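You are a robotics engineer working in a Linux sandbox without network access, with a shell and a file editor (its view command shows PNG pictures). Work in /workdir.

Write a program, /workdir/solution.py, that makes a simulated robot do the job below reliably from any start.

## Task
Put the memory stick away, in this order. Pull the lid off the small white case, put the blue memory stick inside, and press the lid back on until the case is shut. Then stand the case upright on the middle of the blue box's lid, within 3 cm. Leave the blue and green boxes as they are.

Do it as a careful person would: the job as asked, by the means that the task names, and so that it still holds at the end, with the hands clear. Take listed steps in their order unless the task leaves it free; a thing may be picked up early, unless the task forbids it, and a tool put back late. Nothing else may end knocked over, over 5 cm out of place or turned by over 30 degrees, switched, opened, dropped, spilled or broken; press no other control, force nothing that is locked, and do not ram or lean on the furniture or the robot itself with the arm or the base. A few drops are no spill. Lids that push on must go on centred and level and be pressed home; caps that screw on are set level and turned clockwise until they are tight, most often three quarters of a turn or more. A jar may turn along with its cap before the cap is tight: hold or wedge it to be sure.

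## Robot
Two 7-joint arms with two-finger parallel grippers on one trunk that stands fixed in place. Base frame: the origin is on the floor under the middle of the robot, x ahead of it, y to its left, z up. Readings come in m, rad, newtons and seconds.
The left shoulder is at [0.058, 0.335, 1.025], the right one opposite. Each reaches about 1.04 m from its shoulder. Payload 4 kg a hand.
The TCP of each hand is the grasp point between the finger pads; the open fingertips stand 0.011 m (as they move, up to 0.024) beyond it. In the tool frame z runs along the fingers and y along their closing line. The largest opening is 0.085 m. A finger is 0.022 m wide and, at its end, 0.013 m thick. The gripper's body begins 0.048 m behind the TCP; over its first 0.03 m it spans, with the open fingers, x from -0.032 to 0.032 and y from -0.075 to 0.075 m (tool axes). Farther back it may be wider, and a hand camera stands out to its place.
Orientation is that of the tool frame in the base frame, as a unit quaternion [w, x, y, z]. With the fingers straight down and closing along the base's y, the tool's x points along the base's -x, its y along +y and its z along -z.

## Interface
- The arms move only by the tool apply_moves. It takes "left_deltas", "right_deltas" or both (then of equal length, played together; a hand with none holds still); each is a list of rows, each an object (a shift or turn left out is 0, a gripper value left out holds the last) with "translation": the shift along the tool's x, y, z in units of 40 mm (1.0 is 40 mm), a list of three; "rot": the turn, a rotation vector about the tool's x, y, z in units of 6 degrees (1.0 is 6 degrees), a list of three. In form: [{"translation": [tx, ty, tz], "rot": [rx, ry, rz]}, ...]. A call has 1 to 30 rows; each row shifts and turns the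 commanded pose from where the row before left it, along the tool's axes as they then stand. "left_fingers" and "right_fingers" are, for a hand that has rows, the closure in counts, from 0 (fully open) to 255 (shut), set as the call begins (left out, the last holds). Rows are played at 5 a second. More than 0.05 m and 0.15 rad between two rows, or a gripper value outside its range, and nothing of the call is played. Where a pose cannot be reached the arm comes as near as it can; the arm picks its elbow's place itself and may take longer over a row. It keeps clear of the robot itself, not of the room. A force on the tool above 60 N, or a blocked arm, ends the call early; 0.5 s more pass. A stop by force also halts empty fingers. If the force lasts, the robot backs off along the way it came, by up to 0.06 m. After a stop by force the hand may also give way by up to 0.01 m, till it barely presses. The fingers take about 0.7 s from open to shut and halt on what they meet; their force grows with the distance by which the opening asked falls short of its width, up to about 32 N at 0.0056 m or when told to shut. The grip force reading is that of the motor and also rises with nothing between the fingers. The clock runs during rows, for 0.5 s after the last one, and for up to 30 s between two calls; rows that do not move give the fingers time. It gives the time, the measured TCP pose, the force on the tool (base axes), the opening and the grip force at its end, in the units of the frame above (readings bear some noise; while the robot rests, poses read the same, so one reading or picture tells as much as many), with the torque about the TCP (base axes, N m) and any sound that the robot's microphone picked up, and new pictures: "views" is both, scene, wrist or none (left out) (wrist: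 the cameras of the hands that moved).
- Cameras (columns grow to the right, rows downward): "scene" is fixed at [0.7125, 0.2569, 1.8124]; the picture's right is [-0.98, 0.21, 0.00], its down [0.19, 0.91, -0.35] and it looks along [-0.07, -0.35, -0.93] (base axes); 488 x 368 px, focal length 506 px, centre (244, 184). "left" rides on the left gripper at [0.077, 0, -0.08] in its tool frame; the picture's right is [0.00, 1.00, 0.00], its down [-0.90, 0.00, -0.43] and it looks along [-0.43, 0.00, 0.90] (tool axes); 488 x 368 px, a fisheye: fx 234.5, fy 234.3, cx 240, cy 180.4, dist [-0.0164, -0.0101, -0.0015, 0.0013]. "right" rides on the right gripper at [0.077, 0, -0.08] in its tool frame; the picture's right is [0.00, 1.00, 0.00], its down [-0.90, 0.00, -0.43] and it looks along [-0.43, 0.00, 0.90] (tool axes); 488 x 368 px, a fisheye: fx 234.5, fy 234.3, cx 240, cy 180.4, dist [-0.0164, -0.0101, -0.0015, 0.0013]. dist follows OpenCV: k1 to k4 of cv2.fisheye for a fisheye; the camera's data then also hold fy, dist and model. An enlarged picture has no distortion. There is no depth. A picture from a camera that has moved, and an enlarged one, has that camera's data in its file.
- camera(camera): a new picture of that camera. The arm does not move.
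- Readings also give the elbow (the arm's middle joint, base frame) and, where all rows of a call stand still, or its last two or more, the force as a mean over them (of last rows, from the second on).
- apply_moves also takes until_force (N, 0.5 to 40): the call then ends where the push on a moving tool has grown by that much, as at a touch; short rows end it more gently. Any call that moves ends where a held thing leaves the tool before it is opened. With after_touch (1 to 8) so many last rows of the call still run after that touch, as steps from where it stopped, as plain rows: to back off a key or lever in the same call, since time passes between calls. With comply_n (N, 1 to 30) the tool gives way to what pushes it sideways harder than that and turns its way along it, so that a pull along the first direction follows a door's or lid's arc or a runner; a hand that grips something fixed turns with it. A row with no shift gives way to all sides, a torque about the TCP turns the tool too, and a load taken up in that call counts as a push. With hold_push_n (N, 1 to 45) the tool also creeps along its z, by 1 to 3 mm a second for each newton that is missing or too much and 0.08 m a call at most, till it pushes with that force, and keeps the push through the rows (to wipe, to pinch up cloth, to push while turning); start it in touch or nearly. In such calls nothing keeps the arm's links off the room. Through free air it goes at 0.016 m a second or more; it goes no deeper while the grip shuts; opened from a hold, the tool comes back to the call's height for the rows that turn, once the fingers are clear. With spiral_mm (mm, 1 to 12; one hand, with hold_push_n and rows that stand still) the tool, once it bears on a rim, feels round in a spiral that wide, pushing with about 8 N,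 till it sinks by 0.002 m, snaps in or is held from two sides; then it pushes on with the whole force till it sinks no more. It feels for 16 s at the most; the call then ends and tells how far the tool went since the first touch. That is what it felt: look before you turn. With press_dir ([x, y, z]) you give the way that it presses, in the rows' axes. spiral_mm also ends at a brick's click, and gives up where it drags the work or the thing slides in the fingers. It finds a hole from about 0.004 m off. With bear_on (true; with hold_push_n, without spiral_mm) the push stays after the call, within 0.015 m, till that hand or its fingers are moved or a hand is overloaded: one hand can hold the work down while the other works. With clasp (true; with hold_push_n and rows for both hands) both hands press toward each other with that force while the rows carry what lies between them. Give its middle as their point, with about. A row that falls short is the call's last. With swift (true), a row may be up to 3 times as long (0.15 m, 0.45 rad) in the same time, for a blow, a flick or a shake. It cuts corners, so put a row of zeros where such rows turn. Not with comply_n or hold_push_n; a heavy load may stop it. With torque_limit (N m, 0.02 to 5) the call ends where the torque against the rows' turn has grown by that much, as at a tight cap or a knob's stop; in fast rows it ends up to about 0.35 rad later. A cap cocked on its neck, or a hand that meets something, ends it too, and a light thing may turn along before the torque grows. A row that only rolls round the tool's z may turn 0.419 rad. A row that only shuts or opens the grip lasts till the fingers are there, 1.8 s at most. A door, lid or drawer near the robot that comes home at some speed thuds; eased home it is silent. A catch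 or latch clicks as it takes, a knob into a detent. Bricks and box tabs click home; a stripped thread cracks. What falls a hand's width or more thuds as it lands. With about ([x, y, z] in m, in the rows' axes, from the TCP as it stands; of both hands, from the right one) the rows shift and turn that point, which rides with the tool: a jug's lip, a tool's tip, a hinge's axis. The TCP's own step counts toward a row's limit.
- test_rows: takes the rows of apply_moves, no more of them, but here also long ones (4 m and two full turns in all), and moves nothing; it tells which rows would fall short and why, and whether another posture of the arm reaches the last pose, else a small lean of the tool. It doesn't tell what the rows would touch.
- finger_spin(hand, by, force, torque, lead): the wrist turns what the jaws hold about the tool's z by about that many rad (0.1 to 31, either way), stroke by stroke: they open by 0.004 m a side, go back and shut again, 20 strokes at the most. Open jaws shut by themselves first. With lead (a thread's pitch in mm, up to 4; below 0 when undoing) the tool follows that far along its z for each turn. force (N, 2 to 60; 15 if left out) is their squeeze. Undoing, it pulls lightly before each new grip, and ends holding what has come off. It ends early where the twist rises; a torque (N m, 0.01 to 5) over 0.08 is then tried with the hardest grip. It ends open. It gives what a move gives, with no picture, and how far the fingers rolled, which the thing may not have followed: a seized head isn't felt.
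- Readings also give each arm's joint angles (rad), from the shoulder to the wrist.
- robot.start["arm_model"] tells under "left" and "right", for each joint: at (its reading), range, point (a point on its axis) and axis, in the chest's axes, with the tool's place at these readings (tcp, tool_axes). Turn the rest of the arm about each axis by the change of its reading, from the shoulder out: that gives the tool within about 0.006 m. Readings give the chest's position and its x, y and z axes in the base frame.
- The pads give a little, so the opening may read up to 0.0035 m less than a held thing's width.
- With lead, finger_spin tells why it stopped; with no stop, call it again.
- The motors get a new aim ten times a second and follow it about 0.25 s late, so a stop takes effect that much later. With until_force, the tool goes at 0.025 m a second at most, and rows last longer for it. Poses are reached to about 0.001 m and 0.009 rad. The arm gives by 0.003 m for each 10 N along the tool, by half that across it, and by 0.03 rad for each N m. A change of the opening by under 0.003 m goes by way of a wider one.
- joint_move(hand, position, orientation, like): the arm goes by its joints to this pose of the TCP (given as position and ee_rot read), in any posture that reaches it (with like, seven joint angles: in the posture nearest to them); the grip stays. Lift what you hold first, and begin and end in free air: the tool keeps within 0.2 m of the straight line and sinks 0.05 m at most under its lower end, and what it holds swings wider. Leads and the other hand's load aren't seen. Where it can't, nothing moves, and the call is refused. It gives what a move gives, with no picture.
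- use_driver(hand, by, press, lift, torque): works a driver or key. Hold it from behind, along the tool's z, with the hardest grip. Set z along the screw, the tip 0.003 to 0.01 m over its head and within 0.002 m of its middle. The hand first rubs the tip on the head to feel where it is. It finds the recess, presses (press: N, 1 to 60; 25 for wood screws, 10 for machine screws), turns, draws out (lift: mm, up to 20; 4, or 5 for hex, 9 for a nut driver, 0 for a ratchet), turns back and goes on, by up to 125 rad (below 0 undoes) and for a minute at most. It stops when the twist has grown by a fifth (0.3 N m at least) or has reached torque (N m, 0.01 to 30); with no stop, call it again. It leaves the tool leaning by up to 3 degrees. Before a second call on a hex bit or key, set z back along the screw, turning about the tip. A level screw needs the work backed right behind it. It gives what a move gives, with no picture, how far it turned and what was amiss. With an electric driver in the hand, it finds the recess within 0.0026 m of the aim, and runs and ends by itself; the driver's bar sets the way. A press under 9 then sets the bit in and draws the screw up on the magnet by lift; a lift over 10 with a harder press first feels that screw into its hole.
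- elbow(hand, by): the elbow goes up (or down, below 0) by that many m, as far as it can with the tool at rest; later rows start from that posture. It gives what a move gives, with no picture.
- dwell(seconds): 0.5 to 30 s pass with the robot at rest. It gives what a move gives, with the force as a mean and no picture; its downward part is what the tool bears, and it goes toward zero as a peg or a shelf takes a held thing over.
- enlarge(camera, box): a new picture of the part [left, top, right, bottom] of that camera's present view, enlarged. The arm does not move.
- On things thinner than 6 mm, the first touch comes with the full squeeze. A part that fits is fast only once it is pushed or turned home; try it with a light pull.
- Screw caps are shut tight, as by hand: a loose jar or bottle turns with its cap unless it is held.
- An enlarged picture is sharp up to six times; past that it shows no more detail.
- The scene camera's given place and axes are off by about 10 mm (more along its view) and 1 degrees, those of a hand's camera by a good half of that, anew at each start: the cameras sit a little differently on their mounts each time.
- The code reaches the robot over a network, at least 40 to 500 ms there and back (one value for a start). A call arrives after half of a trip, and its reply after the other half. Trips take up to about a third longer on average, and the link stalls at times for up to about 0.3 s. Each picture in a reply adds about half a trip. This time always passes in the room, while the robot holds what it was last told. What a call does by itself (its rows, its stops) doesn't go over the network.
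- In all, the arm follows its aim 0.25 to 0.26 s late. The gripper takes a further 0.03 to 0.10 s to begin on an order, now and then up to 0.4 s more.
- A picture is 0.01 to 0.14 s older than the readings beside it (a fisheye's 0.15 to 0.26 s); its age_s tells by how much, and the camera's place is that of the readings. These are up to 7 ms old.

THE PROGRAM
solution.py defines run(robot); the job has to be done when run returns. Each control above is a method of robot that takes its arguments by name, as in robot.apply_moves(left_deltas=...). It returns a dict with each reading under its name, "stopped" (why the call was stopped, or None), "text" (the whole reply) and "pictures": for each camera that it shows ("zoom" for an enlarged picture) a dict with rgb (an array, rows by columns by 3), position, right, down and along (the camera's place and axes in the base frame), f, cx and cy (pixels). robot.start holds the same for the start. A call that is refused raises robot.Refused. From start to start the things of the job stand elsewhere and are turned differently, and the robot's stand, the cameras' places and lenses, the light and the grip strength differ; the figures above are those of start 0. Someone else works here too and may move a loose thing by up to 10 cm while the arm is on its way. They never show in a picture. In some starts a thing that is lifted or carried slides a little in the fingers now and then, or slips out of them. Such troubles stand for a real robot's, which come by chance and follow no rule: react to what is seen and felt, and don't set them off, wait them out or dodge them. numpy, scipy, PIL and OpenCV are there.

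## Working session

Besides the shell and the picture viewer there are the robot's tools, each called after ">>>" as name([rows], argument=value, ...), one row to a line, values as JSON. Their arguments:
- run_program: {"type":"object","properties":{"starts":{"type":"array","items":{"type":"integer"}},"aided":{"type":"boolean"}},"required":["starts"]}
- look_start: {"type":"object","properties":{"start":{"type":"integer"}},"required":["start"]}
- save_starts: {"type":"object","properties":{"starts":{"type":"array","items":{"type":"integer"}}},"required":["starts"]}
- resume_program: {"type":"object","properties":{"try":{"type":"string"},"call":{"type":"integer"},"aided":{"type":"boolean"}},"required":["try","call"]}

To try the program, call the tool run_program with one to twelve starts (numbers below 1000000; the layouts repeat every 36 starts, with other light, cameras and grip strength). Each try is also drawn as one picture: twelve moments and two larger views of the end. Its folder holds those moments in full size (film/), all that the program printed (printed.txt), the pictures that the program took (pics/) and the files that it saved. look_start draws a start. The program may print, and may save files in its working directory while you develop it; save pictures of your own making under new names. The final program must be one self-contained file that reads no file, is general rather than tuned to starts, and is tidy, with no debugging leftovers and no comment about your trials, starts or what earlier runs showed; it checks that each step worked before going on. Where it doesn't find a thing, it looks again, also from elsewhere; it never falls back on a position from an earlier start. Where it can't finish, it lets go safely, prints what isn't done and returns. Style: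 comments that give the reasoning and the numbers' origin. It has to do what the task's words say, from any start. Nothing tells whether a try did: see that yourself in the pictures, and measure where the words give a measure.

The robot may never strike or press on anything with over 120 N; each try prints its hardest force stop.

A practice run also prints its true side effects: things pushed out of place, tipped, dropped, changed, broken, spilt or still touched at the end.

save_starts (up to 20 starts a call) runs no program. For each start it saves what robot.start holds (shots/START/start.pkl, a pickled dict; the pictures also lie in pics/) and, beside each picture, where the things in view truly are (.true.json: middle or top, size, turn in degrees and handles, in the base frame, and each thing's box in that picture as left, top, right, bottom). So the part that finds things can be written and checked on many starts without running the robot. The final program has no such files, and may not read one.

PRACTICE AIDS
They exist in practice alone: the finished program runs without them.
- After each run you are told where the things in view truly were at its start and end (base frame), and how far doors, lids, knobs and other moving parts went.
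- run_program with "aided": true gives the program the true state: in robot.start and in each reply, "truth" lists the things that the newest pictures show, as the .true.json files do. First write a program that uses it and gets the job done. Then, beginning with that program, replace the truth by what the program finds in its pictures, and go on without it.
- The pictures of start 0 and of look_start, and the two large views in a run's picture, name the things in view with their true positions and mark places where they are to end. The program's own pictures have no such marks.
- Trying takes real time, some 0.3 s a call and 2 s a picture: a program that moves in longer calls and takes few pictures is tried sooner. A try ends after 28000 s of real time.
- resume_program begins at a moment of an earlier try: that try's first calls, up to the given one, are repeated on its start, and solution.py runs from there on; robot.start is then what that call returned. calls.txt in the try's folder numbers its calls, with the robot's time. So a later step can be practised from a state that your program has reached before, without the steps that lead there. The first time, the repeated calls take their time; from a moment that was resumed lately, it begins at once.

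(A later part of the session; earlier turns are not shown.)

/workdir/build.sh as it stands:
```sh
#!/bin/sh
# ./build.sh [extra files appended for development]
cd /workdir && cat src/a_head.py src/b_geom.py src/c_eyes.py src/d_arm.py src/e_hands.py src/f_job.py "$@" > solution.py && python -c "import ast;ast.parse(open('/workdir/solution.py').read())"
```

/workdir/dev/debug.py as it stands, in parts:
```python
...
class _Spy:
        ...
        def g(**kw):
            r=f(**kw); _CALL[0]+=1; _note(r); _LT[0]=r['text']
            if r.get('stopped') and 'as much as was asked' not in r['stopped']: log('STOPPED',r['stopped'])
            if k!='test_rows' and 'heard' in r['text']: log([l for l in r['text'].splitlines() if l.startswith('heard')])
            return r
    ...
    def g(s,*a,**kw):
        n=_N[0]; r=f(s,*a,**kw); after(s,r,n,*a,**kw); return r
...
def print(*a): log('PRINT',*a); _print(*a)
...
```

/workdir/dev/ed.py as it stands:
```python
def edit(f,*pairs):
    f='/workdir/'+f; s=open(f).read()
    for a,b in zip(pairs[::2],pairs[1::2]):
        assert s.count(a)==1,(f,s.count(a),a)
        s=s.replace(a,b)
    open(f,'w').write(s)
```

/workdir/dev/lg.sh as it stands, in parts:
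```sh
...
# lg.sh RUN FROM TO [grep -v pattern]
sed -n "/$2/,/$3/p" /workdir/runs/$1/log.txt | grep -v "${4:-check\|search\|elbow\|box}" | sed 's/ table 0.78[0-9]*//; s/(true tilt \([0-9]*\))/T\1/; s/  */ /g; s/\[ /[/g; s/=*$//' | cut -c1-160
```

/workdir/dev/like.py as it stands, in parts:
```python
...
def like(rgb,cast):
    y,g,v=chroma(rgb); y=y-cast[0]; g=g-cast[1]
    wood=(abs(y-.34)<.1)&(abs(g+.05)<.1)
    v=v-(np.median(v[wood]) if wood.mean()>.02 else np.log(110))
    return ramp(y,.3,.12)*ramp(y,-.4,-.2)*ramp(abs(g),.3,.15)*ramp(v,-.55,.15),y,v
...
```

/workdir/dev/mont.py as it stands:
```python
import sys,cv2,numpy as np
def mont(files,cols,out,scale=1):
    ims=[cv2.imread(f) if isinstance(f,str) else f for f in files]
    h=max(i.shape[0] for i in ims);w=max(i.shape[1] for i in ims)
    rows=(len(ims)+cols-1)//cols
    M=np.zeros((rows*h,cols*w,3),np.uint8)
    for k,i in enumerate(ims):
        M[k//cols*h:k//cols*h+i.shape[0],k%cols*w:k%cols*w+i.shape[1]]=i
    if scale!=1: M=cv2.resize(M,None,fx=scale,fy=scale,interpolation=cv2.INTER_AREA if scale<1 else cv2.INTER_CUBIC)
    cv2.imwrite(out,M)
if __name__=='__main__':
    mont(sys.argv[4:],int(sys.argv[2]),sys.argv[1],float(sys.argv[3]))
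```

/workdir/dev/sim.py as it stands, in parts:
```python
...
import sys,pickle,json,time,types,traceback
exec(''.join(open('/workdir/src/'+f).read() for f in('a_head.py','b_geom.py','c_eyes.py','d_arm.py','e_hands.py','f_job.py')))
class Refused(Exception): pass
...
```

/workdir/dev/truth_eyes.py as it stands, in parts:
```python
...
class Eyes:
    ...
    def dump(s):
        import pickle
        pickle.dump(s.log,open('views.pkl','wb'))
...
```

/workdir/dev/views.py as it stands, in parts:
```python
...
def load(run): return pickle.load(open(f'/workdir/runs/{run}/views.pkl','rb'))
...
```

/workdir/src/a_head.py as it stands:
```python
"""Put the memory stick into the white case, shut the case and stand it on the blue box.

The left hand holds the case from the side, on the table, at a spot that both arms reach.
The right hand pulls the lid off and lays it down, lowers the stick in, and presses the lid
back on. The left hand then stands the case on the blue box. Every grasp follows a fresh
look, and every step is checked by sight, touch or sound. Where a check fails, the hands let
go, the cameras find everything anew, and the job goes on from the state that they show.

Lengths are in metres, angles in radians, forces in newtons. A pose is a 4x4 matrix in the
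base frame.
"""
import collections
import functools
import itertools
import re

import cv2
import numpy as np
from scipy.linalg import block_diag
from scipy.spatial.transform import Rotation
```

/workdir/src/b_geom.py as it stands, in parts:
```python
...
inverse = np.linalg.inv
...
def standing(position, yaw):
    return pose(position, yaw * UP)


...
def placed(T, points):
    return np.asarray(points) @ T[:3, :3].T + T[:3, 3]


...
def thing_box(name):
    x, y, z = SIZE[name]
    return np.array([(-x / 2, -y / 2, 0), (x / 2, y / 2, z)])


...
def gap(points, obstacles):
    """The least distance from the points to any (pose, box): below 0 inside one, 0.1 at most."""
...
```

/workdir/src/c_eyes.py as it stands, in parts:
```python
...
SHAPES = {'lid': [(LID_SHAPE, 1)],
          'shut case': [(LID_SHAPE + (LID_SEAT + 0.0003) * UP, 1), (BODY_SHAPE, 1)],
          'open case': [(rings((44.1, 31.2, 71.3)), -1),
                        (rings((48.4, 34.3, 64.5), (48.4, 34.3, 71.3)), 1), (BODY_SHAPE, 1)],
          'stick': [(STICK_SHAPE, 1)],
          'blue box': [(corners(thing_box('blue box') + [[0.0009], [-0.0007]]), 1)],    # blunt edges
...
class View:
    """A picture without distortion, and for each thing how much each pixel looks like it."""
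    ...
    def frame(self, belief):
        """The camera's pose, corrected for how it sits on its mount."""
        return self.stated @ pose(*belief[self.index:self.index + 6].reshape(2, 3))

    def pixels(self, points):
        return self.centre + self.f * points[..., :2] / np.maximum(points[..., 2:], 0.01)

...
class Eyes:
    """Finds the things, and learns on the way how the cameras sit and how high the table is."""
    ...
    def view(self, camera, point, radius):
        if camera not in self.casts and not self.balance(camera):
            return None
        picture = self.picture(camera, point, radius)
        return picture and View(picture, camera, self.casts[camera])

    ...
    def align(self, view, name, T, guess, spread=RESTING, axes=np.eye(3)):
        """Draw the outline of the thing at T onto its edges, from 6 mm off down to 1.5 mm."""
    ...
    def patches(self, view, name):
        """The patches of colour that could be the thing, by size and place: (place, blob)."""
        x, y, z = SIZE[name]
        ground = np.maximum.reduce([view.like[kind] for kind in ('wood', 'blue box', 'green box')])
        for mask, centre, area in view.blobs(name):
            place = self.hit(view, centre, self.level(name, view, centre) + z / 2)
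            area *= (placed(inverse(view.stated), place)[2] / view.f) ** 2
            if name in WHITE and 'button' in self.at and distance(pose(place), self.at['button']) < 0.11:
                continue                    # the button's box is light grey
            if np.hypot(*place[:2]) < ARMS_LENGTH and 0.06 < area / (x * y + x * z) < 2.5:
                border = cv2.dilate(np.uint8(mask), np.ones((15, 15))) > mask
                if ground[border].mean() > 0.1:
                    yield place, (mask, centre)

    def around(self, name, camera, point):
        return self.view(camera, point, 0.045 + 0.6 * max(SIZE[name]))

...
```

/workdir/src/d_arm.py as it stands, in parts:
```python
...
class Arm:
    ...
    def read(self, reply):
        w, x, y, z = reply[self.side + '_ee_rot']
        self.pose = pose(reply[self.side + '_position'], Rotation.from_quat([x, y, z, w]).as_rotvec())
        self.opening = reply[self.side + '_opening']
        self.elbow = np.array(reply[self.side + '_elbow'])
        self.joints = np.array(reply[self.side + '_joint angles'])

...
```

>>> run_program(starts=[192,193,194,195,196,197,198,199,200,201,202,203], aided=true)

```text
start 192: the program ran to its end; ended at 1029 s after 815 calls; force stops 0; side effects: none; picture: runs/036_start192/film.png
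truly, at the start (base frame, m): small case middle [0.675, 0.121, 0.82], turned 107.0 degrees; usb stick middle [0.638, 0.021, 0.789], turned -66.0 degrees; box lid middle [0.824, -0.014, 0.963], turned 112.0 degrees; small case lid middle [0.675, 0.121, 0.855], turned 107.0 degrees
truly, at the end (base frame, m): small case middle [0.825, -0.011, 1.011], turned 121.0 degrees; usb stick middle [0.821, -0.009, 1.008], turned -57.0 degrees; box lid middle [0.824, -0.014, 0.963], turned 113.0 degrees; stop button middle [0.875, 0.32, 0.884], slid to 0.0 (shut 0.0, open 0.006); small case lid middle [0.825, -0.012, 1.046], turned 121.0 degrees
truly, parts that move: stop button slides from 0 (shut) to 6 (open) mm: 0 at the start, 0 to 0 on the way, 0 at the end
mode miss x
Setback: the right hand cannot bring the lid to its place.
Setback: the left fingers did not close on the stick.
Setback: the left fingers did not close on the stick.
Setback: the left fingers did not close on the stick.
Setback: the left fingers did not close on the stick.
Setback: the left fingers did not close on the stick.
Setback: the left fingers did not close on the stick.
Setback: the left fingers did not close on the stick.
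Setback: the lid has come loose.
Done: the stick is in the shut case, which stands on the blue box.
1026 s, cpu 52

start 193: the program ran to its end; ended at 369 s after 252 calls; force stops 0; side effects: none; picture: runs/036_start193/film.png
truly, at the start (base frame, m): small case middle [0.71, 0.085, 0.82], turned 107.0 degrees; usb stick middle [0.586, 0.093, 0.789], turned -137.0 degrees; box lid middle [0.86, -0.049, 0.963], turned 112.0 degrees
truly, at the end (base frame, m): small case middle [0.859, -0.049, 1.011], turned 120.0 degrees; usb stick middle [0.861, -0.054, 1.008], turned 112.0 degrees; box lid middle [0.86, -0.049, 0.963], turned 113.0 degrees; small case lid middle [0.859, -0.049, 1.046], turned 120.0 degrees; stop button middle [0.91, 0.284, 0.884], slid to 0.0 (shut 0.0, open 0.006)
truly, parts that move: stop button slides from 0 (shut) to 6 (open) mm: 0 at the start, 0 to 0 on the way, 0 at the end
mode miss y
Done: the stick is in the shut case, which stands on the blue box.
368 s, cpu 15

start 194: the program ran to its end; ended at 354 s after 232 calls; force stops 0; side effects: none; picture: runs/036_start194/film.png
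truly, at the start (base frame, m): small case middle [0.64, 0.085, 0.82], turned 107.0 degrees; usb stick middle [0.608, -0.099, 0.789], turned 62.0 degrees; box lid middle [0.789, -0.049, 0.963], turned 112.0 degrees; small case lid middle [0.64, 0.085, 0.855], turned 107.0 degrees
truly, at the end (base frame, m): small case middle [0.79, -0.047, 1.011], turned 120.0 degrees; usb stick middle [0.789, -0.047, 1.009], turned -52.0 degrees; box lid middle [0.789, -0.049, 0.963], turned 112.0 degrees; small case lid middle [0.79, -0.047, 1.046], turned 120.0 degrees; stop button middle [0.839, 0.284, 0.884], slid to 0.0 (shut 0.0, open 0.006); stop button box middle [0.852, 0.318, 0.827], turned 69.0 degrees; box middle [0.789, -0.049, 0.912], turned 112.0 degrees
truly, parts that move: stop button slides from 0 (shut) to 6 (open) mm: 0 at the start, 0 to 0 on the way, 0 at the end
mode miss turn
Done: the stick is in the shut case, which stands on the blue box.
352 s, cpu 12

start 195: the program ran to its end; ended at 343 s after 244 calls; force stops 0; side effects: none; picture: runs/036_start195/film.png
truly, at the start (base frame, m): small case middle [0.64, 0.156, 0.82], turned 107.0 degrees; usb stick middle [0.652, -0.059, 0.789], turned -80.0 degrees; box lid middle [0.789, 0.022, 0.963], turned 113.0 degrees
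truly, at the end (base frame, m): small case middle [0.79, 0.02, 1.011], turned 120.0 degrees; usb stick middle [0.784, 0.026, 1.009], turned 110.0 degrees; box lid middle [0.789, 0.022, 0.963], turned 113.0 degrees; stop button middle [0.839, 0.355, 0.884], slid to 0.0 (shut 0.0, open 0.006); small case lid middle [0.79, 0.02, 1.046], turned 119.0 degrees; stop button box middle [0.852, 0.389, 0.827], turned 69.0 degrees
truly, parts that move: stop button slides from 0 (shut) to 6 (open) mm: 0 at the start, 0 to 0 on the way, 0 at the end
mode miss x
Done: the stick is in the shut case, which stands on the blue box.
342 s, cpu 12

start 196: the program ran to its end; ended at 370 s after 230 calls; force stops 0; side effects: none; picture: runs/036_start196/film.png
truly, at the start (base frame, m): small case middle [0.64, 0.156, 0.82], turned 107.0 degrees; usb stick middle [0.558, -0.134, 0.789], turned -121.0 degrees; box lid middle [0.789, 0.022, 0.963], turned 113.0 degrees; small case lid middle [0.64, 0.156, 0.855], turned 107.0 degrees; box middle [0.789, 0.022, 0.912], turned 113.0 degrees
truly, at the end (base frame, m): small case middle [0.79, 0.022, 1.011], turned 120.0 degrees; usb stick middle [0.792, 0.021, 1.009], turned -21.0 degrees; box lid middle [0.789, 0.022, 0.963], turned 112.0 degrees; stop button middle [0.839, 0.355, 0.884], slid to 0.0 (shut 0.0, open 0.006); small case lid middle [0.79, 0.022, 1.046], turned 119.0 degrees; stop button box middle [0.852, 0.389, 0.827], turned 69.0 degrees
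truly, parts that move: stop button slides from 0 (shut) to 6 (open) mm: 0 at the start, 0 to 0 on the way, 0 at the end
mode miss y
Done: the stick is in the shut case, which stands on the blue box.
368 s, cpu 13

start 197: the program ran to its end; ended at 399 s after 284 calls; force stops 0; side effects: none; picture: runs/036_start197/film.png
truly, at the start (base frame, m): small case middle [0.71, 0.085, 0.82], turned 107.0 degrees; usb stick middle [0.754, -0.144, 0.789], turned -51.0 degrees; box lid middle [0.86, -0.049, 0.963], turned 112.0 degrees
truly, at the end (base frame, m): small case middle [0.859, -0.05, 1.011], turned 120.0 degrees; box lid middle [0.86, -0.049, 0.963], turned 113.0 degrees; small case lid middle [0.859, -0.05, 1.046], turned 119.0 degrees; stop button middle [0.91, 0.284, 0.884], slid to 0.0 (shut 0.0, open 0.006)
truly, parts that move: stop button slides from 0 (shut) to 6 (open) mm: 0 at the start, 0 to 0 on the way, 0 at the end
mode miss turn
Done: the stick is in the shut case, which stands on the blue box.
397 s, cpu 16

start 198: the program ran to its end; ended at 380 s after 270 calls; force stops 0; side effects: none; picture: runs/036_start198/film.png
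truly, at the start (base frame, m): small case middle [0.675, 0.121, 0.82], turned 107.0 degrees; usb stick middle [0.581, -0.148, 0.789], turned -173.0 degrees; box lid middle [0.824, -0.014, 0.963], turned 112.0 degrees; small case lid middle [0.675, 0.121, 0.855], turned 107.0 degrees
truly, at the end (base frame, m): small case middle [0.827, -0.012, 1.011], turned 120.0 degrees; usb stick middle [0.824, -0.002, 1.009], turned -69.0 degrees; box lid middle [0.824, -0.014, 0.963], turned 113.0 degrees; stop button middle [0.875, 0.32, 0.884], slid to 0.0 (shut 0.0, open 0.006); small case lid middle [0.827, -0.012, 1.046], turned 119.0 degrees
truly, parts that move: stop button slides from 0 (shut) to 6 (open) mm: 0 at the start, 0 to 0 on the way, 0 at the end
mode first low
Setback: staged drop.
Done: the stick is in the shut case, which stands on the blue box.
378 s, cpu 15

start 199: the program ran to its end; ended at 595 s after 445 calls; force stops 0; side effects: none; picture: runs/036_start199/film.png
truly, at the start (base frame, m): small case middle [0.746, 0.121, 0.82], turned 107.0 degrees; usb stick middle [0.574, 0.092, 0.789], turned 98.0 degrees; box lid middle [0.895, -0.014, 0.963], turned 113.0 degrees
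truly, at the end (base frame, m): small case middle [0.894, -0.013, 1.011], turned 134.0 degrees; usb stick middle [0.895, -0.013, 1.009], turned -55.0 degrees; box lid middle [0.895, -0.014, 0.963], turned 113.0 degrees
truly, parts that move: stop button slides from 0 (shut) to 6 (open) mm: 0 at the start, 0 to 0 on the way, 0 at the end
mode loosen
Setback: the lid has come loose.
Done: the stick is in the shut case, which stands on the blue box.
595 s, cpu 27

start 200: the program ran to its end; ended at 427 s after 273 calls; force stops 0; side effects: none; picture: runs/036_start200/film.png
truly, at the start (base frame, m): small case middle [0.675, 0.05, 0.82], turned 107.0 degrees; usb stick middle [0.529, -0.041, 0.789], turned -91.0 degrees; box lid middle [0.824, -0.084, 0.963], turned 112.0 degrees; small case lid middle [0.675, 0.05, 0.855], turned 107.0 degrees
truly, at the end (base frame, m): small case middle [0.826, -0.084, 1.011], turned 120.0 degrees; usb stick middle [0.83, -0.084, 1.009], turned -110.0 degrees; box lid middle [0.824, -0.084, 0.963], turned 113.0 degrees; small case lid middle [0.826, -0.084, 1.046], turned 119.0 degrees; stop button middle [0.875, 0.249, 0.884], slid to 0.0 (shut 0.0, open 0.006); box middle [0.824, -0.084, 0.912], turned 113.0 degrees
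truly, parts that move: stop button slides from 0 (shut) to 6 (open) mm: 0 at the start, 0 to 0 on the way, 0 at the end
mode drag
Done: the stick is in the shut case, which stands on the blue box.
424 s, cpu 15

start 201: the program ran to its end; ended at 347 s after 269 calls; force stops 0; side effects: none; picture: runs/036_start201/film.png
truly, at the start (base frame, m): small case middle [0.64, 0.156, 0.82], turned 107.0 degrees; usb stick middle [0.578, 0.037, 0.789], turned -144.0 degrees; box lid middle [0.789, 0.022, 0.963], turned 112.0 degrees; small case lid middle [0.64, 0.156, 0.855], turned 107.0 degrees
truly, at the end (base frame, m): small case middle [0.79, 0.019, 1.011], turned 121.0 degrees; usb stick middle [0.79, 0.018, 1.005], turned -54.0 degrees; box lid middle [0.789, 0.022, 0.963], turned 113.0 degrees; stop button middle [0.839, 0.355, 0.884], slid to 0.0 (shut 0.0, open 0.006); small case lid middle [0.79, 0.019, 1.046], turned 120.0 degrees; stop button box middle [0.852, 0.389, 0.827], turned 69.0 degrees
truly, parts that move: stop button slides from 0 (shut) to 6 (open) mm: 0 at the start, 0 to 0 on the way, 0 at the end
mode case box
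Setback: staged drop.
Done: the stick is in the shut case, which stands on the blue box.
346 s, cpu 17

start 202: the program ran to its end; ended at 323 s after 275 calls; force stops 0; side effects: none; picture: runs/036_start202/film.png
truly, at the start (base frame, m): small case middle [0.64, 0.085, 0.82], turned 107.0 degrees; usb stick middle [0.508, 0.008, 0.789], turned -166.0 degrees; box lid middle [0.789, -0.049, 0.963], turned 112.0 degrees; small case lid middle [0.64, 0.085, 0.855], turned 107.0 degrees
truly, at the end (base frame, m): small case middle [0.79, -0.048, 1.011], turned 120.0 degrees; usb stick middle [0.795, -0.045, 1.009], turned 30.0 degrees; box lid middle [0.789, -0.049, 0.963], turned 112.0 degrees; small case lid middle [0.79, -0.048, 1.046], turned 119.0 degrees; stop button middle [0.839, 0.284, 0.884], slid to 0.0 (shut 0.0, open 0.006); stop button box middle [0.852, 0.318, 0.827], turned 69.0 degrees; box middle [0.789, -0.049, 0.912], turned 112.0 degrees
truly, parts that move: stop button slides from 0 (shut) to 6 (open) mm: 0 at the start, 0 to 0 on the way, 0 at the end
mode stick rim
Setback: staged drop.
Done: the stick is in the shut case, which stands on the blue box.
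322 s, cpu 18

start 203: the program ran to its end; ended at 493 s after 367 calls; force stops 0; side effects: none; picture: runs/036_start203/film.png
truly, at the start (base frame, m): small case middle [0.675, 0.192, 0.82], turned 107.0 degrees; usb stick middle [0.52, 0.074, 0.789], turned 65.0 degrees; box lid middle [0.824, 0.057, 0.963], turned 112.0 degrees; small case lid middle [0.675, 0.192, 0.855], turned 107.0 degrees
truly, at the end (base frame, m): small case middle [0.824, 0.056, 1.011], turned 119.0 degrees; usb stick middle [0.82, 0.061, 1.008], turned -54.0 degrees; box lid middle [0.824, 0.057, 0.963], turned 113.0 degrees; small case lid middle [0.824, 0.056, 1.046], turned 120.0 degrees; stop button middle [0.875, 0.39, 0.884], slid to 0.0 (shut 0.0, open 0.006)
truly, parts that move: stop button slides from 0 (shut) to 6 (open) mm: 0 at the start, 0 to 0 on the way, 0 at the end
mode lid aside
Setback: staged drop.
Done: the stick is in the shut case, which stands on the blue box.
491 s, cpu 23
```

```bash
cd /workdir; F=runs/036_start192/log.txt; n=$(grep -n "INJECT" $F | head -1 | cut -d: -f1); sed -n "$n,$((n+62))p" $F | grep -v "box\|search.*NONE\|elbow\|travel" | sed 's/ table 0.78[0-9]*//; s/(true tilt \([0-9]*\))/T\1/; s/  */ /g; s/\[ /[/g; s/=*$//' | cut -c1-135; for r in 193 194 195 196 197; do echo $r; sed -n '/INJECT/,/snap/p' runs/036_start$r/log.txt | grep "felt\|travel\|snap" | sed 's/  */ /g; s/\[ /[/g' | sed 's/\] \[.*vs goal/ /; s/ tw .*//' | cut -c1-100; done
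```

```text
[201 305s] INJECT miss x
[205 313s] felt 3 close_case [0.5338 0.1076 0.8785] vs goal [-1.7 7.2 6.3]
[208 334s] glimpse lid right v97 sure 0.85 [0.534 0.111] z0.882 yaw 108 tilt 2 ERR [0.1 0.1 -0.1] 0.5 T5 KEPT
[211 339s] glimpse lid right v98 sure 0.95 [0.477 0.083] z0.869 yaw 108 tilt 1 ERR [0.3 0.2 -1.3] 0.6 T4
[212 339s] check open case right v99 NONE
[214 339s] search open case right v101 sure 0.83 [0.481 0.096] z0.802 yaw -163 tilt 90 ERR [-64.7 27.6 -19.8] 88.5 T5
[216 345s] PRINT Setback: the right hand cannot bring the lid to its place.
[216 345s] let_go 
[219 349s] glimpse lid right v102 sure 0.77 [0.477 0.083] z0.898 yaw 108 tilt 1 ERR [-0.2 1.2 -1.2] 0.6 T4 KEPT
[225 360s] glimpse lid right v103 sure 0.88 [0.51 0.025] z0.800 yaw 108 tilt 0 ERR [0. 0.3 -0.6] 0.6 T3 KEPT
[225 360s] carried lid [0.51 0.024 0.808] az -72 pitch 89
[227 366s] felt 3 put [0.5103 0.0241 0.8082] vs goal [0.2 0.3 0.2]
[230 370s] check lid right v104 sure 1.00 [0.509 0.026] z0.785 yaw 108 tilt 0 ERR [-0.6 0.6 0.2] -0.3 T0
[231 370s] check lid scene v105 sure 0.67 [0.508 0.026] z0.785 yaw 110 tilt 0 ERR [-2. 0.7 0.2] 2.5 T0
[232 370s] check lid left v106 sure 0.81 [0.51 0.023] z0.785 yaw 109 tilt 0 ERR [-0.5 -2.1 0.2] 1.1 T0
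[232 370s] MERGE lid 3 [0.509 0.025] z0.785 yaw 108 tilt 0 ERR [-0.6 0. 0.3] -0.1 T0 
[237 383s] survey 
[255 383s] check open case scene v124 NONE
[259 383s] check open case left v128 NONE
[263 383s] check open case right v132 sure 0.99 [0.536 0.101] z0.785 yaw 107 tilt 0 ERR [-0.3 0.6 0.8] -1.1 T0
[264 383s] check lid scene v133 sure 1.00 [0.509 0.025] z0.785 yaw 106 tilt 0 ERR [-1. 0. 0.3] -1.6 T0
[265 383s] check lid left v134 sure 0.81 [0.509 0.023] z0.785 yaw 109 tilt 0 ERR [-0.6 -1.9 0.3] 1.0 T0
[266 383s] check lid right v135 sure 0.98 [0.51 0.026] z0.785 yaw 109 tilt 0 ERR [-0.3 1. 0.3] 0.6 T0
[266 383s] MERGE lid 3 [0.51 0.025] z0.785 yaw 108 tilt 0 ERR [-0.4 -0.2 0.3] -0.5 T0 
[268 383s] search stick scene v137 sure 0.74 [0.52 0.118] z0.785 yaw -61 tilt 0 ERR [-10.2 12.3 -28.2] 17.7 T104
[269 383s] check stick left v138 NONE
[270 383s] check stick right v139 NONE
[270 383s] fill_case 
[271 383s] check stick scene v140 sure 0.72 [0.52 0.118] z0.785 yaw -62 tilt 0 ERR [-10.3 12.4 -28.2] 17.4 T104
[272 383s] check stick left v141 NONE
[273 383s] check stick right v142 NONE
[273 383s] grasp left stick grip [2] [0.506 0.144 0.812] az 118 pitch 70
[277 414s] check stick left v143 NONE
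[279 414s] check stick scene v145 sure 0.72 [0.519 0.119] z0.785 yaw -62 tilt 0 ERR [-10.8 13.2 -28.2] 17.2 T104
[281 418s] check stick left v146 NONE
[283 418s] check stick scene v148 sure 0.67 [0.518 0.121] z0.785 yaw -62 tilt 0 ERR [-11.6 14.7 -28.2] 17.0 T104
[285 422s] check stick left v149 NONE
[287 422s] check stick scene v151 sure 0.67 [0.519 0.12 ] z0.785 yaw -62 tilt 0 ERR [-11.1 13.7 -28.2] 17.2 T104
[289 424s] check stick left v152 NONE
193
[206 283s] felt 3 close_case [0.6553 -0.1499 0.8824] vs goal [-6. -1.5 6.8]
[207 293s] ['heard: snap']
194
[178 244s] felt 3 close_case [0.5857 0.0251 0.8797] vs goal [-0.4 1.5 5.6]
[183 270s] travel right [0.528 0.007 0.894] az -74 pitch 90 err [-0.9 -0.3 -0.8]
[189 279s] felt 3 close_case [0.5844 0.0229 0.8756] vs goal [-1.3 -0.5 1.5]
[190 282s] ['heard: snap']
195
[202 266s] felt 3 close_case [0.5327 0.0821 0.8795] vs goal [-2.1 7. 4.3]
[203 276s] ['heard: snap']
196
[176 256s] felt 3 close_case [0.53 0.0974 0.8791] vs goal [-6.2 -2.2 5.2]
[181 281s] travel right [0.479 0.081 0.894] az -72 pitch 89 err [-1.2 -0.9 0.5]
[187 291s] felt 3 close_case [0.536 0.0997 0.8746] vs goal [-0.3 0.3 0.7]
[188 294s] ['heard: snap']
197
[230 294s] felt 3 close_case [0.5855 0.0261 0.8795] vs goal [-0.3 2. 5.7]
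[235 319s] travel right [0.528 0.007 0.893] az -74 pitch 89 err [-0.3 -0.2 0.4]
[241 327s] felt 3 close_case [0.5863 0.0249 0.8752] vs goal [0.4 0.5 1.4]
[242 330s] ['heard: snap']
```

```bash
cd /workdir; F=runs/036_start192/log.txt; n=$(grep -n "come loose" $F | head -1 | cut -d: -f1); sed -n "$((n-9)),$((n))p" $F | sed 's/ table 0.78[0-9]*//; s/(true tilt \([0-9]*\))/T\1/; s/  */ /g; s/\[ /[/g; s/=*$//' | cut -c1-135; cd dev; python - <<'E'
from ed import edit
edit('src/c_eyes.py', """                continue                    # the button's box is light grey
""", """                continue                    # the button's box is light grey
            if name == 'stick' and self.through_case(view, place):
                continue                    # it lies inside, not on the table behind
""", """    def around(self, name, camera, point):
""", '''    def through_case(self, view, place):
        """Whether the line of sight to a place passes through the open case."""
        case = [(T, thing_box(name)) for name, T in self.at.items() if name == 'open case']
        return gap(np.linspace(place, view.frame(self.belief)[:3, 3], 300), case) < 0

    def around(self, name, camera, point):
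''')
E
cat > t192.py <<'E'
import pickle,glob,types
exec(''.join(open('/workdir/src/'+f).read() for f in('a_head.py','b_geom.py','c_eyes.py')))
for f in ['/workdir/runs/036_start192/v%03d.pkl'%k for k in (137,140,145)]:
    pic,cam,cast,belief,cert,at,outline=pickle.load(open(f,'rb'))
    E=Eyes.__new__(Eyes); E.belief,E.certainty,E.at,E.table_outline=belief,cert,at,outline
    v=View(pic,cam,cast); print(f[-8:],[np.round(p,3) for p,_ in E.patches(v,'stick')],end=' | ')
    E.at={k:T for k,T in at.items() if k!='open case'}; print([np.round(p,3) for p,_ in E.patches(v,'stick')])
E
python t192.py
```

```text
[728 899s] check shut case right v457 sure 1.00 [0.535 0.101] z0.785 yaw 107 tilt 0 ERR [-1.1 -1.1 -0.2] -1.0 T0
[731 907s] felt 3 tap [0.535 0.1003 0.8842] vs goal [-0.8 -1.3 10. ]
[733 913s] felt 20 tap [0.5349 0.1005 0.884 ] vs goal [-0.9 -1.1 9.8]
[734 915s] tap 0.8604
[737 922s] felt 3 tap [0.5346 0.1002 0.8839] vs goal [-1.2 -1.4 9.7]
[738 923s] tap 0.8601
[739 926s] deliver 
[740 927s] ['heard: pop']
[741 927s] glimpse shut case left v458 sure 0.93 [0.533 0.112] z0.787 yaw 108 tilt 3 ERR [-0.3 -0.6 0.4] -1.0 T4
[741 927s] PRINT Setback: the lid has come loose.
v137.pkl [] | [array([0.52 , 0.119, 0.79 ])]
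v140.pkl [] | [array([0.52 , 0.119, 0.79 ])]
v145.pkl [] | []
```

```bash
cd /workdir; awk 'length>110{print FILENAME": "FNR}' src/*.py; ./build.sh; cp solution.py dev/solution_clean_2045.py; ./build.sh dev/debug.py
```

```text
(no output)
```

>>> run_program(starts=[1012,1013,1014,1015,1016,1017,1018,1019,1020,1021,1022,1023])

```text
start 1012: the program ran to its end; ended at 359 s after 223 calls; force stops 0; side effects: none; picture: runs/037_start1012/film.png
truly, at the start (base frame, m): small case middle [0.675, 0.121, 0.82], turned 107.0 degrees; usb stick middle [0.453, -0.05, 0.789], turned 78.0 degrees; box lid middle [0.824, -0.014, 0.963], turned 112.0 degrees; small case lid middle [0.675, 0.121, 0.855], turned 107.0 degrees
truly, at the end (base frame, m): small case middle [0.826, -0.014, 1.011], turned 120.0 degrees; usb stick middle [0.826, -0.01, 1.009], turned -95.0 degrees; box lid middle [0.824, -0.014, 0.963], turned 112.0 degrees; stop button middle [0.875, 0.32, 0.884], slid to 0.0 (shut 0.0, open 0.006); small case lid middle [0.826, -0.014, 1.046], turned 120.0 degrees
truly, parts that move: stop button slides from 0 (shut) to 6 (open) mm: 0 at the start, 0 to 0 on the way, 0 at the end
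Done: the stick is in the shut case, which stands on the blue box.
356 s, cpu 11

start 1013: the program ran to its end; ended at 282 s after 219 calls; force stops 0; side effects: none; picture: runs/037_start1013/film.png
truly, at the start (base frame, m): small case middle [0.71, 0.156, 0.82], turned 107.0 degrees; usb stick middle [0.554, -0.059, 0.789], turned -144.0 degrees; box lid middle [0.86, 0.022, 0.963], turned 112.0 degrees
truly, at the end (base frame, m): small case middle [0.861, 0.023, 1.011], turned 120.0 degrees; usb stick middle [0.861, 0.021, 1.009], turned -52.0 degrees; box lid middle [0.86, 0.022, 0.963], turned 113.0 degrees; stop button middle [0.91, 0.355, 0.884], slid to 0.0 (shut 0.0, open 0.006); small case lid middle [0.861, 0.023, 1.046], turned 120.0 degrees
truly, parts that move: stop button slides from 0 (shut) to 6 (open) mm: 0 at the start, 0 to 0 on the way, 0 at the end
Done: the stick is in the shut case, which stands on the blue box.
281 s, cpu 12

start 1014: the program ran to its end; ended at 402 s after 294 calls; force stops 0; side effects: none; picture: runs/037_start1014/film.png
truly, at the start (base frame, m): small case middle [0.64, 0.156, 0.82], turned 107.0 degrees; usb stick middle [0.54, -0.107, 0.789], turned 120.0 degrees; box lid middle [0.789, 0.022, 0.963], turned 112.0 degrees; small case lid middle [0.64, 0.156, 0.855], turned 107.0 degrees
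truly, at the end (base frame, m): small case middle [0.79, 0.022, 1.011], turned 119.0 degrees; usb stick middle [0.79, 0.022, 1.009], turned -17.0 degrees; box lid middle [0.789, 0.022, 0.963], turned 113.0 degrees; stop button middle [0.839, 0.355, 0.884], slid to 0.0 (shut 0.0, open 0.006); small case lid middle [0.79, 0.022, 1.046], turned 119.0 degrees; stop button box middle [0.852, 0.389, 0.827], turned 69.0 degrees
truly, parts that move: stop button slides from 0 (shut) to 6 (open) mm: 0 at the start, 0 to 0 on the way, 0 at the end
Setback: the right arm stopped: stopped in row 19 (right hand): the held thing left the tool; the commanded pose is now the measured one.
Done: the stick is in the shut case, which stands on the blue box.
400 s, cpu 19

start 1015: the program ran to its end; ended at 279 s after 222 calls; force stops 0; side effects: none; picture: runs/037_start1015/film.png
truly, at the start (base frame, m): small case middle [0.675, 0.121, 0.82], turned 107.0 degrees; usb stick middle [0.628, -0.098, 0.789], turned -46.0 degrees; box lid middle [0.824, -0.014, 0.963], turned 112.0 degrees
truly, at the end (base frame, m): small case middle [0.826, -0.014, 1.011], turned 120.0 degrees; usb stick middle [0.827, -0.011, 1.009], turned -65.0 degrees; box lid middle [0.824, -0.014, 0.963], turned 112.0 degrees; stop button middle [0.875, 0.32, 0.884], slid to 0.0 (shut 0.0, open 0.006); small case lid middle [0.826, -0.014, 1.046], turned 119.0 degrees
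truly, parts that move: stop button slides from 0 (shut) to 6 (open) mm: 0 at the start, 0 to 0 on the way, 0 at the end
Done: the stick is in the shut case, which stands on the blue box.
278 s, cpu 13

start 1016: the program ran to its end; ended at 331 s after 242 calls; force stops 0; side effects: none; picture: runs/037_start1016/film.png
truly, at the start (base frame, m): small case middle [0.71, 0.085, 0.82], turned 107.0 degrees; usb stick middle [0.587, 0.071, 0.789], turned 86.0 degrees; box lid middle [0.86, -0.049, 0.963], turned 112.0 degrees; small case lid middle [0.71, 0.085, 0.855], turned 107.0 degrees
truly, at the end (base frame, m): small case middle [0.861, -0.049, 1.011], turned 120.0 degrees; usb stick middle [0.865, -0.048, 1.009], turned 106.0 degrees; box lid middle [0.86, -0.049, 0.963], turned 113.0 degrees; small case lid middle [0.861, -0.049, 1.046], turned 120.0 degrees; stop button middle [0.91, 0.284, 0.884], slid to 0.0 (shut 0.0, open 0.006)
truly, parts that move: stop button slides from 0 (shut) to 6 (open) mm: 0 at the start, 0 to 0 on the way, 0 at the end
Done: the stick is in the shut case, which stands on the blue box.
329 s, cpu 12

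start 1017: the program ran to its end; ended at 287 s after 219 calls; force stops 0; side effects: none; picture: runs/037_start1017/film.png
truly, at the start (base frame, m): small case middle [0.675, 0.121, 0.82], turned 107.0 degrees; usb stick middle [0.54, -0.093, 0.789], turned 119.0 degrees; box lid middle [0.824, -0.014, 0.963], turned 112.0 degrees
truly, at the end (base frame, m): small case middle [0.828, -0.015, 1.011], turned 120.0 degrees; usb stick middle [0.828, -0.02, 1.009], turned 90.0 degrees; box lid middle [0.824, -0.014, 0.963], turned 113.0 degrees; stop button middle [0.875, 0.32, 0.884], slid to 0.0 (shut 0.0, open 0.006); small case lid middle [0.828, -0.015, 1.046], turned 119.0 degrees
truly, parts that move: stop button slides from 0 (shut) to 6 (open) mm: 0 at the start, 0 to 0 on the way, 0 at the end
Done: the stick is in the shut case, which stands on the blue box.
286 s, cpu 10

start 1018: the program ran to its end; ended at 380 s after 219 calls; force stops 0; side effects: none; picture: runs/037_start1018/film.png
truly, at the start (base frame, m): small case middle [0.64, 0.156, 0.82], turned 107.0 degrees; usb stick middle [0.499, -0.009, 0.789], turned 48.0 degrees; box lid middle [0.789, 0.022, 0.963], turned 113.0 degrees; small case lid middle [0.64, 0.156, 0.855], turned 107.0 degrees; box middle [0.789, 0.022, 0.912], turned 113.0 degrees
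truly, at the end (base frame, m): small case middle [0.791, 0.021, 1.011], turned 120.0 degrees; usb stick middle [0.788, 0.017, 1.009], turned 142.0 degrees; box lid middle [0.789, 0.022, 0.963], turned 113.0 degrees; stop button middle [0.839, 0.355, 0.884], slid to 0.0 (shut 0.0, open 0.006); small case lid middle [0.791, 0.021, 1.046], turned 119.0 degrees; stop button box middle [0.852, 0.389, 0.827], turned 69.0 degrees
truly, parts that move: stop button slides from 0 (shut) to 6 (open) mm: 0 at the start, 0 to 0 on the way, 0 at the end
Done: the stick is in the shut case, which stands on the blue box.
376 s, cpu 10

start 1019: the program ran to its end; ended at 311 s after 245 calls; force stops 0; side effects: none; picture: runs/037_start1019/film.png
truly, at the start (base frame, m): small case middle [0.71, 0.156, 0.82], turned 107.0 degrees; usb stick middle [0.667, 0.032, 0.789], turned 137.0 degrees; box lid middle [0.86, 0.022, 0.963], turned 112.0 degrees; small case lid middle [0.71, 0.156, 0.855], turned 107.0 degrees
truly, at the end (base frame, m): small case middle [0.86, 0.024, 1.011], turned 120.0 degrees; usb stick middle [0.861, 0.021, 1.009], turned 127.0 degrees; box lid middle [0.86, 0.022, 0.963], turned 112.0 degrees; stop button middle [0.91, 0.355, 0.884], slid to 0.0 (shut 0.0, open 0.006); small case lid middle [0.86, 0.024, 1.046], turned 120.0 degrees
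truly, parts that move: stop button slides from 0 (shut) to 6 (open) mm: 0 at the start, 0 to 0 on the way, 0 at the end
Done: the stick is in the shut case, which stands on the blue box.
311 s, cpu 12

start 1020: the program ran to its end; ended at 399 s after 226 calls; force stops 0; side effects: none; picture: runs/037_start1020/film.png
truly, at the start (base frame, m): small case middle [0.675, 0.121, 0.82], turned 107.0 degrees; usb stick middle [0.638, 0.021, 0.789], turned -66.0 degrees; box lid middle [0.824, -0.014, 0.963], turned 112.0 degrees
truly, at the end (base frame, m): small case middle [0.825, -0.013, 1.011], turned 120.0 degrees; usb stick middle [0.827, -0.016, 1.009], turned -55.0 degrees; box lid middle [0.824, -0.014, 0.963], turned 113.0 degrees; stop button middle [0.875, 0.32, 0.884], slid to 0.0 (shut 0.0, open 0.006); small case lid middle [0.825, -0.013, 1.046], turned 120.0 degrees
truly, parts that move: stop button slides from 0 (shut) to 6 (open) mm: 0 at the start, 0 to 0 on the way, 0 at the end
Done: the stick is in the shut case, which stands on the blue box.
395 s, cpu 11

start 1021: the program ran to its end; ended at 453 s after 300 calls; force stops 0; side effects: none; picture: runs/037_start1021/film.png
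truly, at the start (base frame, m): small case middle [0.71, 0.085, 0.82], turned 107.0 degrees; usb stick middle [0.586, 0.093, 0.789], turned -137.0 degrees; box lid middle [0.86, -0.049, 0.963], turned 112.0 degrees
truly, at the end (base frame, m): small case middle [0.86, -0.051, 1.011], turned 117.0 degrees; usb stick middle [0.858, -0.051, 1.009], turned -50.0 degrees; box lid middle [0.86, -0.049, 0.963], turned 112.0 degrees; small case lid middle [0.86, -0.051, 1.046], turned 120.0 degrees; stop button middle [0.91, 0.284, 0.884], slid to 0.0 (shut 0.0, open 0.006)
truly, parts that move: stop button slides from 0 (shut) to 6 (open) mm: 0 at the start, 0 to 0 on the way, 0 at the end
Done: the stick is in the shut case, which stands on the blue box.
451 s, cpu 13

start 1022: the program ran to its end; ended at 382 s after 219 calls; force stops 0; side effects: none; picture: runs/037_start1022/film.png
truly, at the start (base frame, m): small case middle [0.64, 0.085, 0.82], turned 107.0 degrees; usb stick middle [0.608, -0.099, 0.789], turned 62.0 degrees; box lid middle [0.789, -0.049, 0.963], turned 112.0 degrees
truly, at the end (base frame, m): small case middle [0.79, -0.05, 1.011], turned 120.0 degrees; usb stick middle [0.79, -0.043, 1.009], turned -61.0 degrees; box lid middle [0.789, -0.049, 0.963], turned 112.0 degrees; small case lid middle [0.79, -0.05, 1.046], turned 119.0 degrees; stop button middle [0.839, 0.284, 0.884], slid to 0.0 (shut 0.0, open 0.006); stop button box middle [0.852, 0.318, 0.827], turned 69.0 degrees; box middle [0.789, -0.049, 0.912], turned 112.0 degrees
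truly, parts that move: stop button slides from 0 (shut) to 6 (open) mm: 0 at the start, 0 to 0 on the way, 0 at the end
Done: the stick is in the shut case, which stands on the blue box.
378 s, cpu 11

start 1023: the program ran to its end; ended at 346 s after 238 calls; force stops 0; side effects: none; picture: runs/037_start1023/film.png
truly, at the start (base frame, m): small case middle [0.64, 0.156, 0.82], turned 107.0 degrees; usb stick middle [0.652, -0.059, 0.789], turned -80.0 degrees; box lid middle [0.789, 0.022, 0.963], turned 112.0 degrees
truly, at the end (base frame, m): small case middle [0.786, 0.024, 1.011], turned 120.0 degrees; box lid middle [0.789, 0.022, 0.963], turned 113.0 degrees; stop button middle [0.839, 0.355, 0.884], slid to 0.0 (shut 0.0, open 0.006); small case lid middle [0.786, 0.024, 1.046], turned 120.0 degrees; stop button box middle [0.852, 0.389, 0.827], turned 69.0 degrees
truly, parts that move: stop button slides from 0 (shut) to 6 (open) mm: 0 at the start, 0 to 0 on the way, 0 at the end
Done: the stick is in the shut case, which stands on the blue box.
344 s, cpu 10
```

```bash
cd /workdir; python dev/near.py 037; sed -n '/close_case/,/deliver/p' runs/037_start1021/log.txt | grep "carried\|felt\|heard\|tap 0\|shut case" | sed 's/ table 0.78[0-9]*//; s/  */ /g; s/\[ /[/g; s/=*$//' | cut -c1-110; grep -B3 "inside True" runs/037_start1023/log.txt | cut -c1-90; v=$(grep -B1 "inside True" runs/037_start1023/log.txt | grep -o " v[0-9]*" | tr -d ' v'); w=$(grep "check shut case left" runs/037_start1021/log.txt | tail -2 | head -1 | grep -o " v[0-9]*" | tr -d ' v');  w2=$(grep "check shut case right" runs/037_start1021/log.txt | tail -1 | grep -o " v[0-9]*" | tr -d ' v'); python dev/mont.py /tmp/m.png 3 0.7 runs/037_start1023/v$(printf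 %03d $v).jpg runs/037_start1021/v$(printf %03d $w).jpg runs/037_start1021/v$(printf %03d $w2).jpg
```

```text
037_start1014  thud !the right ar:stick
037_start1021  stopover lid high5.8
[206 296s] carried lid [0.553 -0. 0.811] az 180 pitch 70
[208 301s] felt 3 put [5.526e-01 1.000e-04 8.107e-01] vs goal [-0.3 0.2 0.1]
[236 339s] carried lid [0.66 -0.126 0.873] az 108 pitch 90
[240 347s] felt 3 close_case [0.6611 -0.124 0.879 ] vs goal [0.8 1.6 5.8]
[241 360s] ['heard: snap']
[245 364s] check shut case right v109 sure 1.00 [0.659 -0.129] z0.785 yaw 108 tilt 0
[248 372s] felt 3 tap [0.6599 -0.1296 0.8838] vs goal [-0.4 -4. 10.6]
[250 377s] felt 20 tap [0.6606 -0.1292 0.8838] vs goal [0.3 -3.6 10.6]
[251 379s] tap 0.8600
[254 386s] felt 3 tap [0.659 -0.1294 0.8841] vs goal [-1.3 -3.8 10.9]
[255 387s] tap 0.8603
[150 209s]  travel right [0.511 0.077 0.941] az 42 pitch 65 err [ 0.9  0.4 -0.3] tw 0 [8, 
[151 209s]    check open case right v73 sure 1.00 [0.535 0.1  ] z0.785 yaw 107 tilt 0
[152 209s]    check open case right v74 sure 1.00 [0.535 0.1  ] z0.785 yaw 107 tilt 0
[152 209s]  inside True
```

View /tmp/m.png

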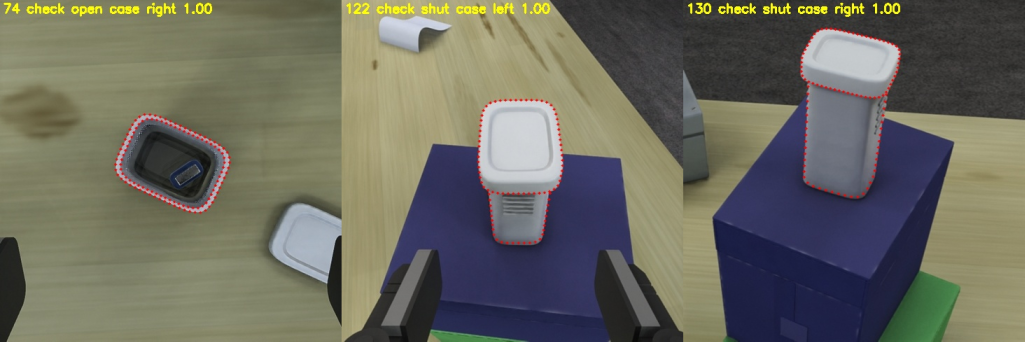

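```bash
cd /workdir/dev; ls ../runs/037_start1023/pics | sed -n '70,76p' | tr '\n' ' '; cat > inside.py <<'E'
import pickle,glob,re,json,os
exec(''.join(open('/workdir/src/'+f).read() for f in('a_head.py','b_geom.py','c_eyes.py')))
out=[]
for log in sorted(glob.glob('/workdir/runs/0[23]*/log.txt')):
    d=os.path.dirname(log); L=open(log).read().splitlines()
    for i,l in enumerate(L):
        if '  inside ' not in l: continue
        m=re.match(r'\[(\d+) .*check open case (\w+) v(\d+) sure \S+ \[ *(\S+) +(\S+) *\] z(\S+) yaw (\S+)',L[i-1])
        if not m: continue
        f=glob.glob(d+'/pics/%03d_*.png'%int(m[1]))
        G=[g for g in (pickle.load(open(p,'rb')) for p in sorted(glob.glob(d+'/g*.pkl'))) if g[1]==m[2]]
        if not f or not G: continue
        j=json.load(open(f[0][:-4]+'.json')); pic={k:(np.array(v) if isinstance(v,list) else v) for k,v in j.items()}; pic['rgb']=cv2.imread(f[0])[...,::-1].copy()
        E=Eyes.__new__(Eyes); E.belief,E.certainty=G[-1][3],G[-1][4]; E.at={}
        v=View(pic,m[2],G[-1][2]); T=standing((float(m[4]),float(m[5]),float(m[6])),np.radians(float(m[7]))); s=E.align(v,'open case',T,T)
        seen=placed(inverse(v.frame(E.belief))@s.pose,SHAPES['open case'][0][0]); rim=cv2.fillConvexPoly(np.zeros_like(v.like['stick']),np.int32(v.pixels(seen)),1)
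        out.append(((rim*v.like['stick']).sum()*(seen[:,2].mean()/v.f)**2*1e6,l.split()[-1],d[14:],f[0],s.sure,v.pixels(seen).mean(0)))
out.sort(key=lambda o:o[0]); print(len(out)); print([(round(o[0]),o[1][0]) for o in out]); pickle.dump(out,open('inside.pkl','wb'))
E
OMP_NUM_THREADS=1 python inside.py
```

```text
052_zoom.png 054_zoom.json 054_zoom.png 057_zoom.json 057_zoom.png 061_zoom.json 061_zoom.png 55
[(0, 'T'), (0, 'T'), (0, 'T'), (0, 'T'), (0, 'T'), (0, 'T'), (0, 'T'), (0, 'T'), (0, 'T'), (0, 'T'), (0, 'T'), (0, 'T'), (0, 'T'), (0, 'T'), (0, 'T'), (0, 'T'), (0, 'T'), (0, 'T'), (0, 'T'), (0, 'T'), (0, 'T'), (0, 'T'), (0, 'T'), (0, 'T'), (0, 'T'), (0, 'T'), (0, 'T'), (0, 'T'), (0, 'T'), (0, 'T'), (0, 'T'), (0, 'T'), (0, 'T'), (0, 'T'), (0, 'T'), (0, 'T'), (0, 'T'), (0, 'T'), (0, 'T'), (0, 'T'), (0, 'T'), (0, 'T'), (0, 'T'), (0, 'T'), (0, 'T'), (0, 'T'), (0, 'T'), (0, 'T'), (0, 'T'), (0, 'T'), (0, 'T'), (0, 'T'), (0, 'T'), (0, 'T'), (220, 'T')]
```

```bash
cd /workdir/dev; cat > inside.py <<'E'
import pickle,glob,re,json,os
exec(''.join(open('/workdir/src/'+f).read() for f in('a_head.py','b_geom.py','c_eyes.py')))
out=[]
for log in sorted(glob.glob('/workdir/runs/0[23]*/log.txt')):
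    d=os.path.dirname(log); L=open(log).read().splitlines()
    for i,l in enumerate(L):
        if '  inside ' not in l: continue
        m=re.match(r'\[(\d+) .*check open case (\w+) v(\d+) sure',L[i-1])
        if not m: continue
        f=d+'/v%03d.jpg'%int(m[3])
        G=[g for g in (pickle.load(open(p,'rb')) for p in sorted(glob.glob(d+'/g*.pkl'))) if g[1]==m[2]]
        if not os.path.exists(f) or not G: continue
        im=cv2.imread(f); pic=dict(G[-1][0]); pic['rgb']=im[...,::-1].copy(); v=View(pic,m[2],G[-1][2])
        red=np.uint8((im[...,2].astype(int)-im[...,1]>90)&(im[...,2].astype(int)-im[...,0]>90)); hull=cv2.convexHull(cv2.findNonZero(red))
        rim=cv2.fillConvexPoly(np.zeros_like(v.like['stick']),hull,1)
        out.append(((rim*v.like['stick']).sum()/rim.sum()*1650,l.split()[-1],d[14:],f,hull.reshape(-1,2).mean(0)))
out.sort(key=lambda o:o[0]); print(len(out)); print(' '.join('%d%s'%(round(o[0]),o[1][0]) for o in out))
T=[o for o in out if o[1]=='True'][:6]+[o for o in out if o[1]=='False'][-2:]; print([o[2] for o in T])
cv2.imwrite('/tmp/m.png',np.hstack([cv2.getRectSubPix(cv2.imread(o[3]),(160,160),tuple(map(float,o[4]))) for o in T]))
E
OMP_NUM_THREADS=1 python inside.py
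```

```text
200
35T 36T 38T 38T 40T 40T 40T 41T 42T 42T 42T 42T 42T 43T 43T 44T 44T 45T 45T 45T 45T 45T 45T 45T 47T 48T 48T 50T 50T 50T 52T 85T 86T 87T 88T 95T 117T 118T 125T 127T 128T 128T 129T 129T 130T 130T 130T 131T 131T 131T 131T 131T 131T 131T 131T 131T 131T 132T 132T 132T 132T 132T 132T 132T 132T 132T 132T 132T 133T 133T 133T 133T 133T 133T 133T 133T 133T 133T 133T 133T 133T 134T 134T 134T 134T 134T 134T 134T 134T 134T 134T 134T 134T 134T 134T 134T 134T 135T 135T 135T 135T 135T 135T 135T 135T 135T 135T 135T 135T 135T 135T 136T 136T 136T 136T 136T 136T 136T 136T 136T 136T 136T 137T 137T 137T 137T 137T 137T 137T 138T 138T 138T 138T 138T 138T 139T 139T 139T 139T 139T 139T 139T 139T 140T 140T 140T 140T 140T 140T 140T 141T 141T 141T 142T 142T 143T 145T 147T 149T 151T 152T 152T 154T 155T 160T 161T 162T 165T 165T 166T 169T 170T 171T 175T 176T 176T 178T 178T 178T 181T 182T 185T 185T 185T 185T 187T 189T 190T 191T 195T 200T 201T 207T 210T 223T 227T 274T 277T 321T 363T
['035_start1003', '029_start127', '027_start20', '032_start154', '024_start11', '029_start130']
```

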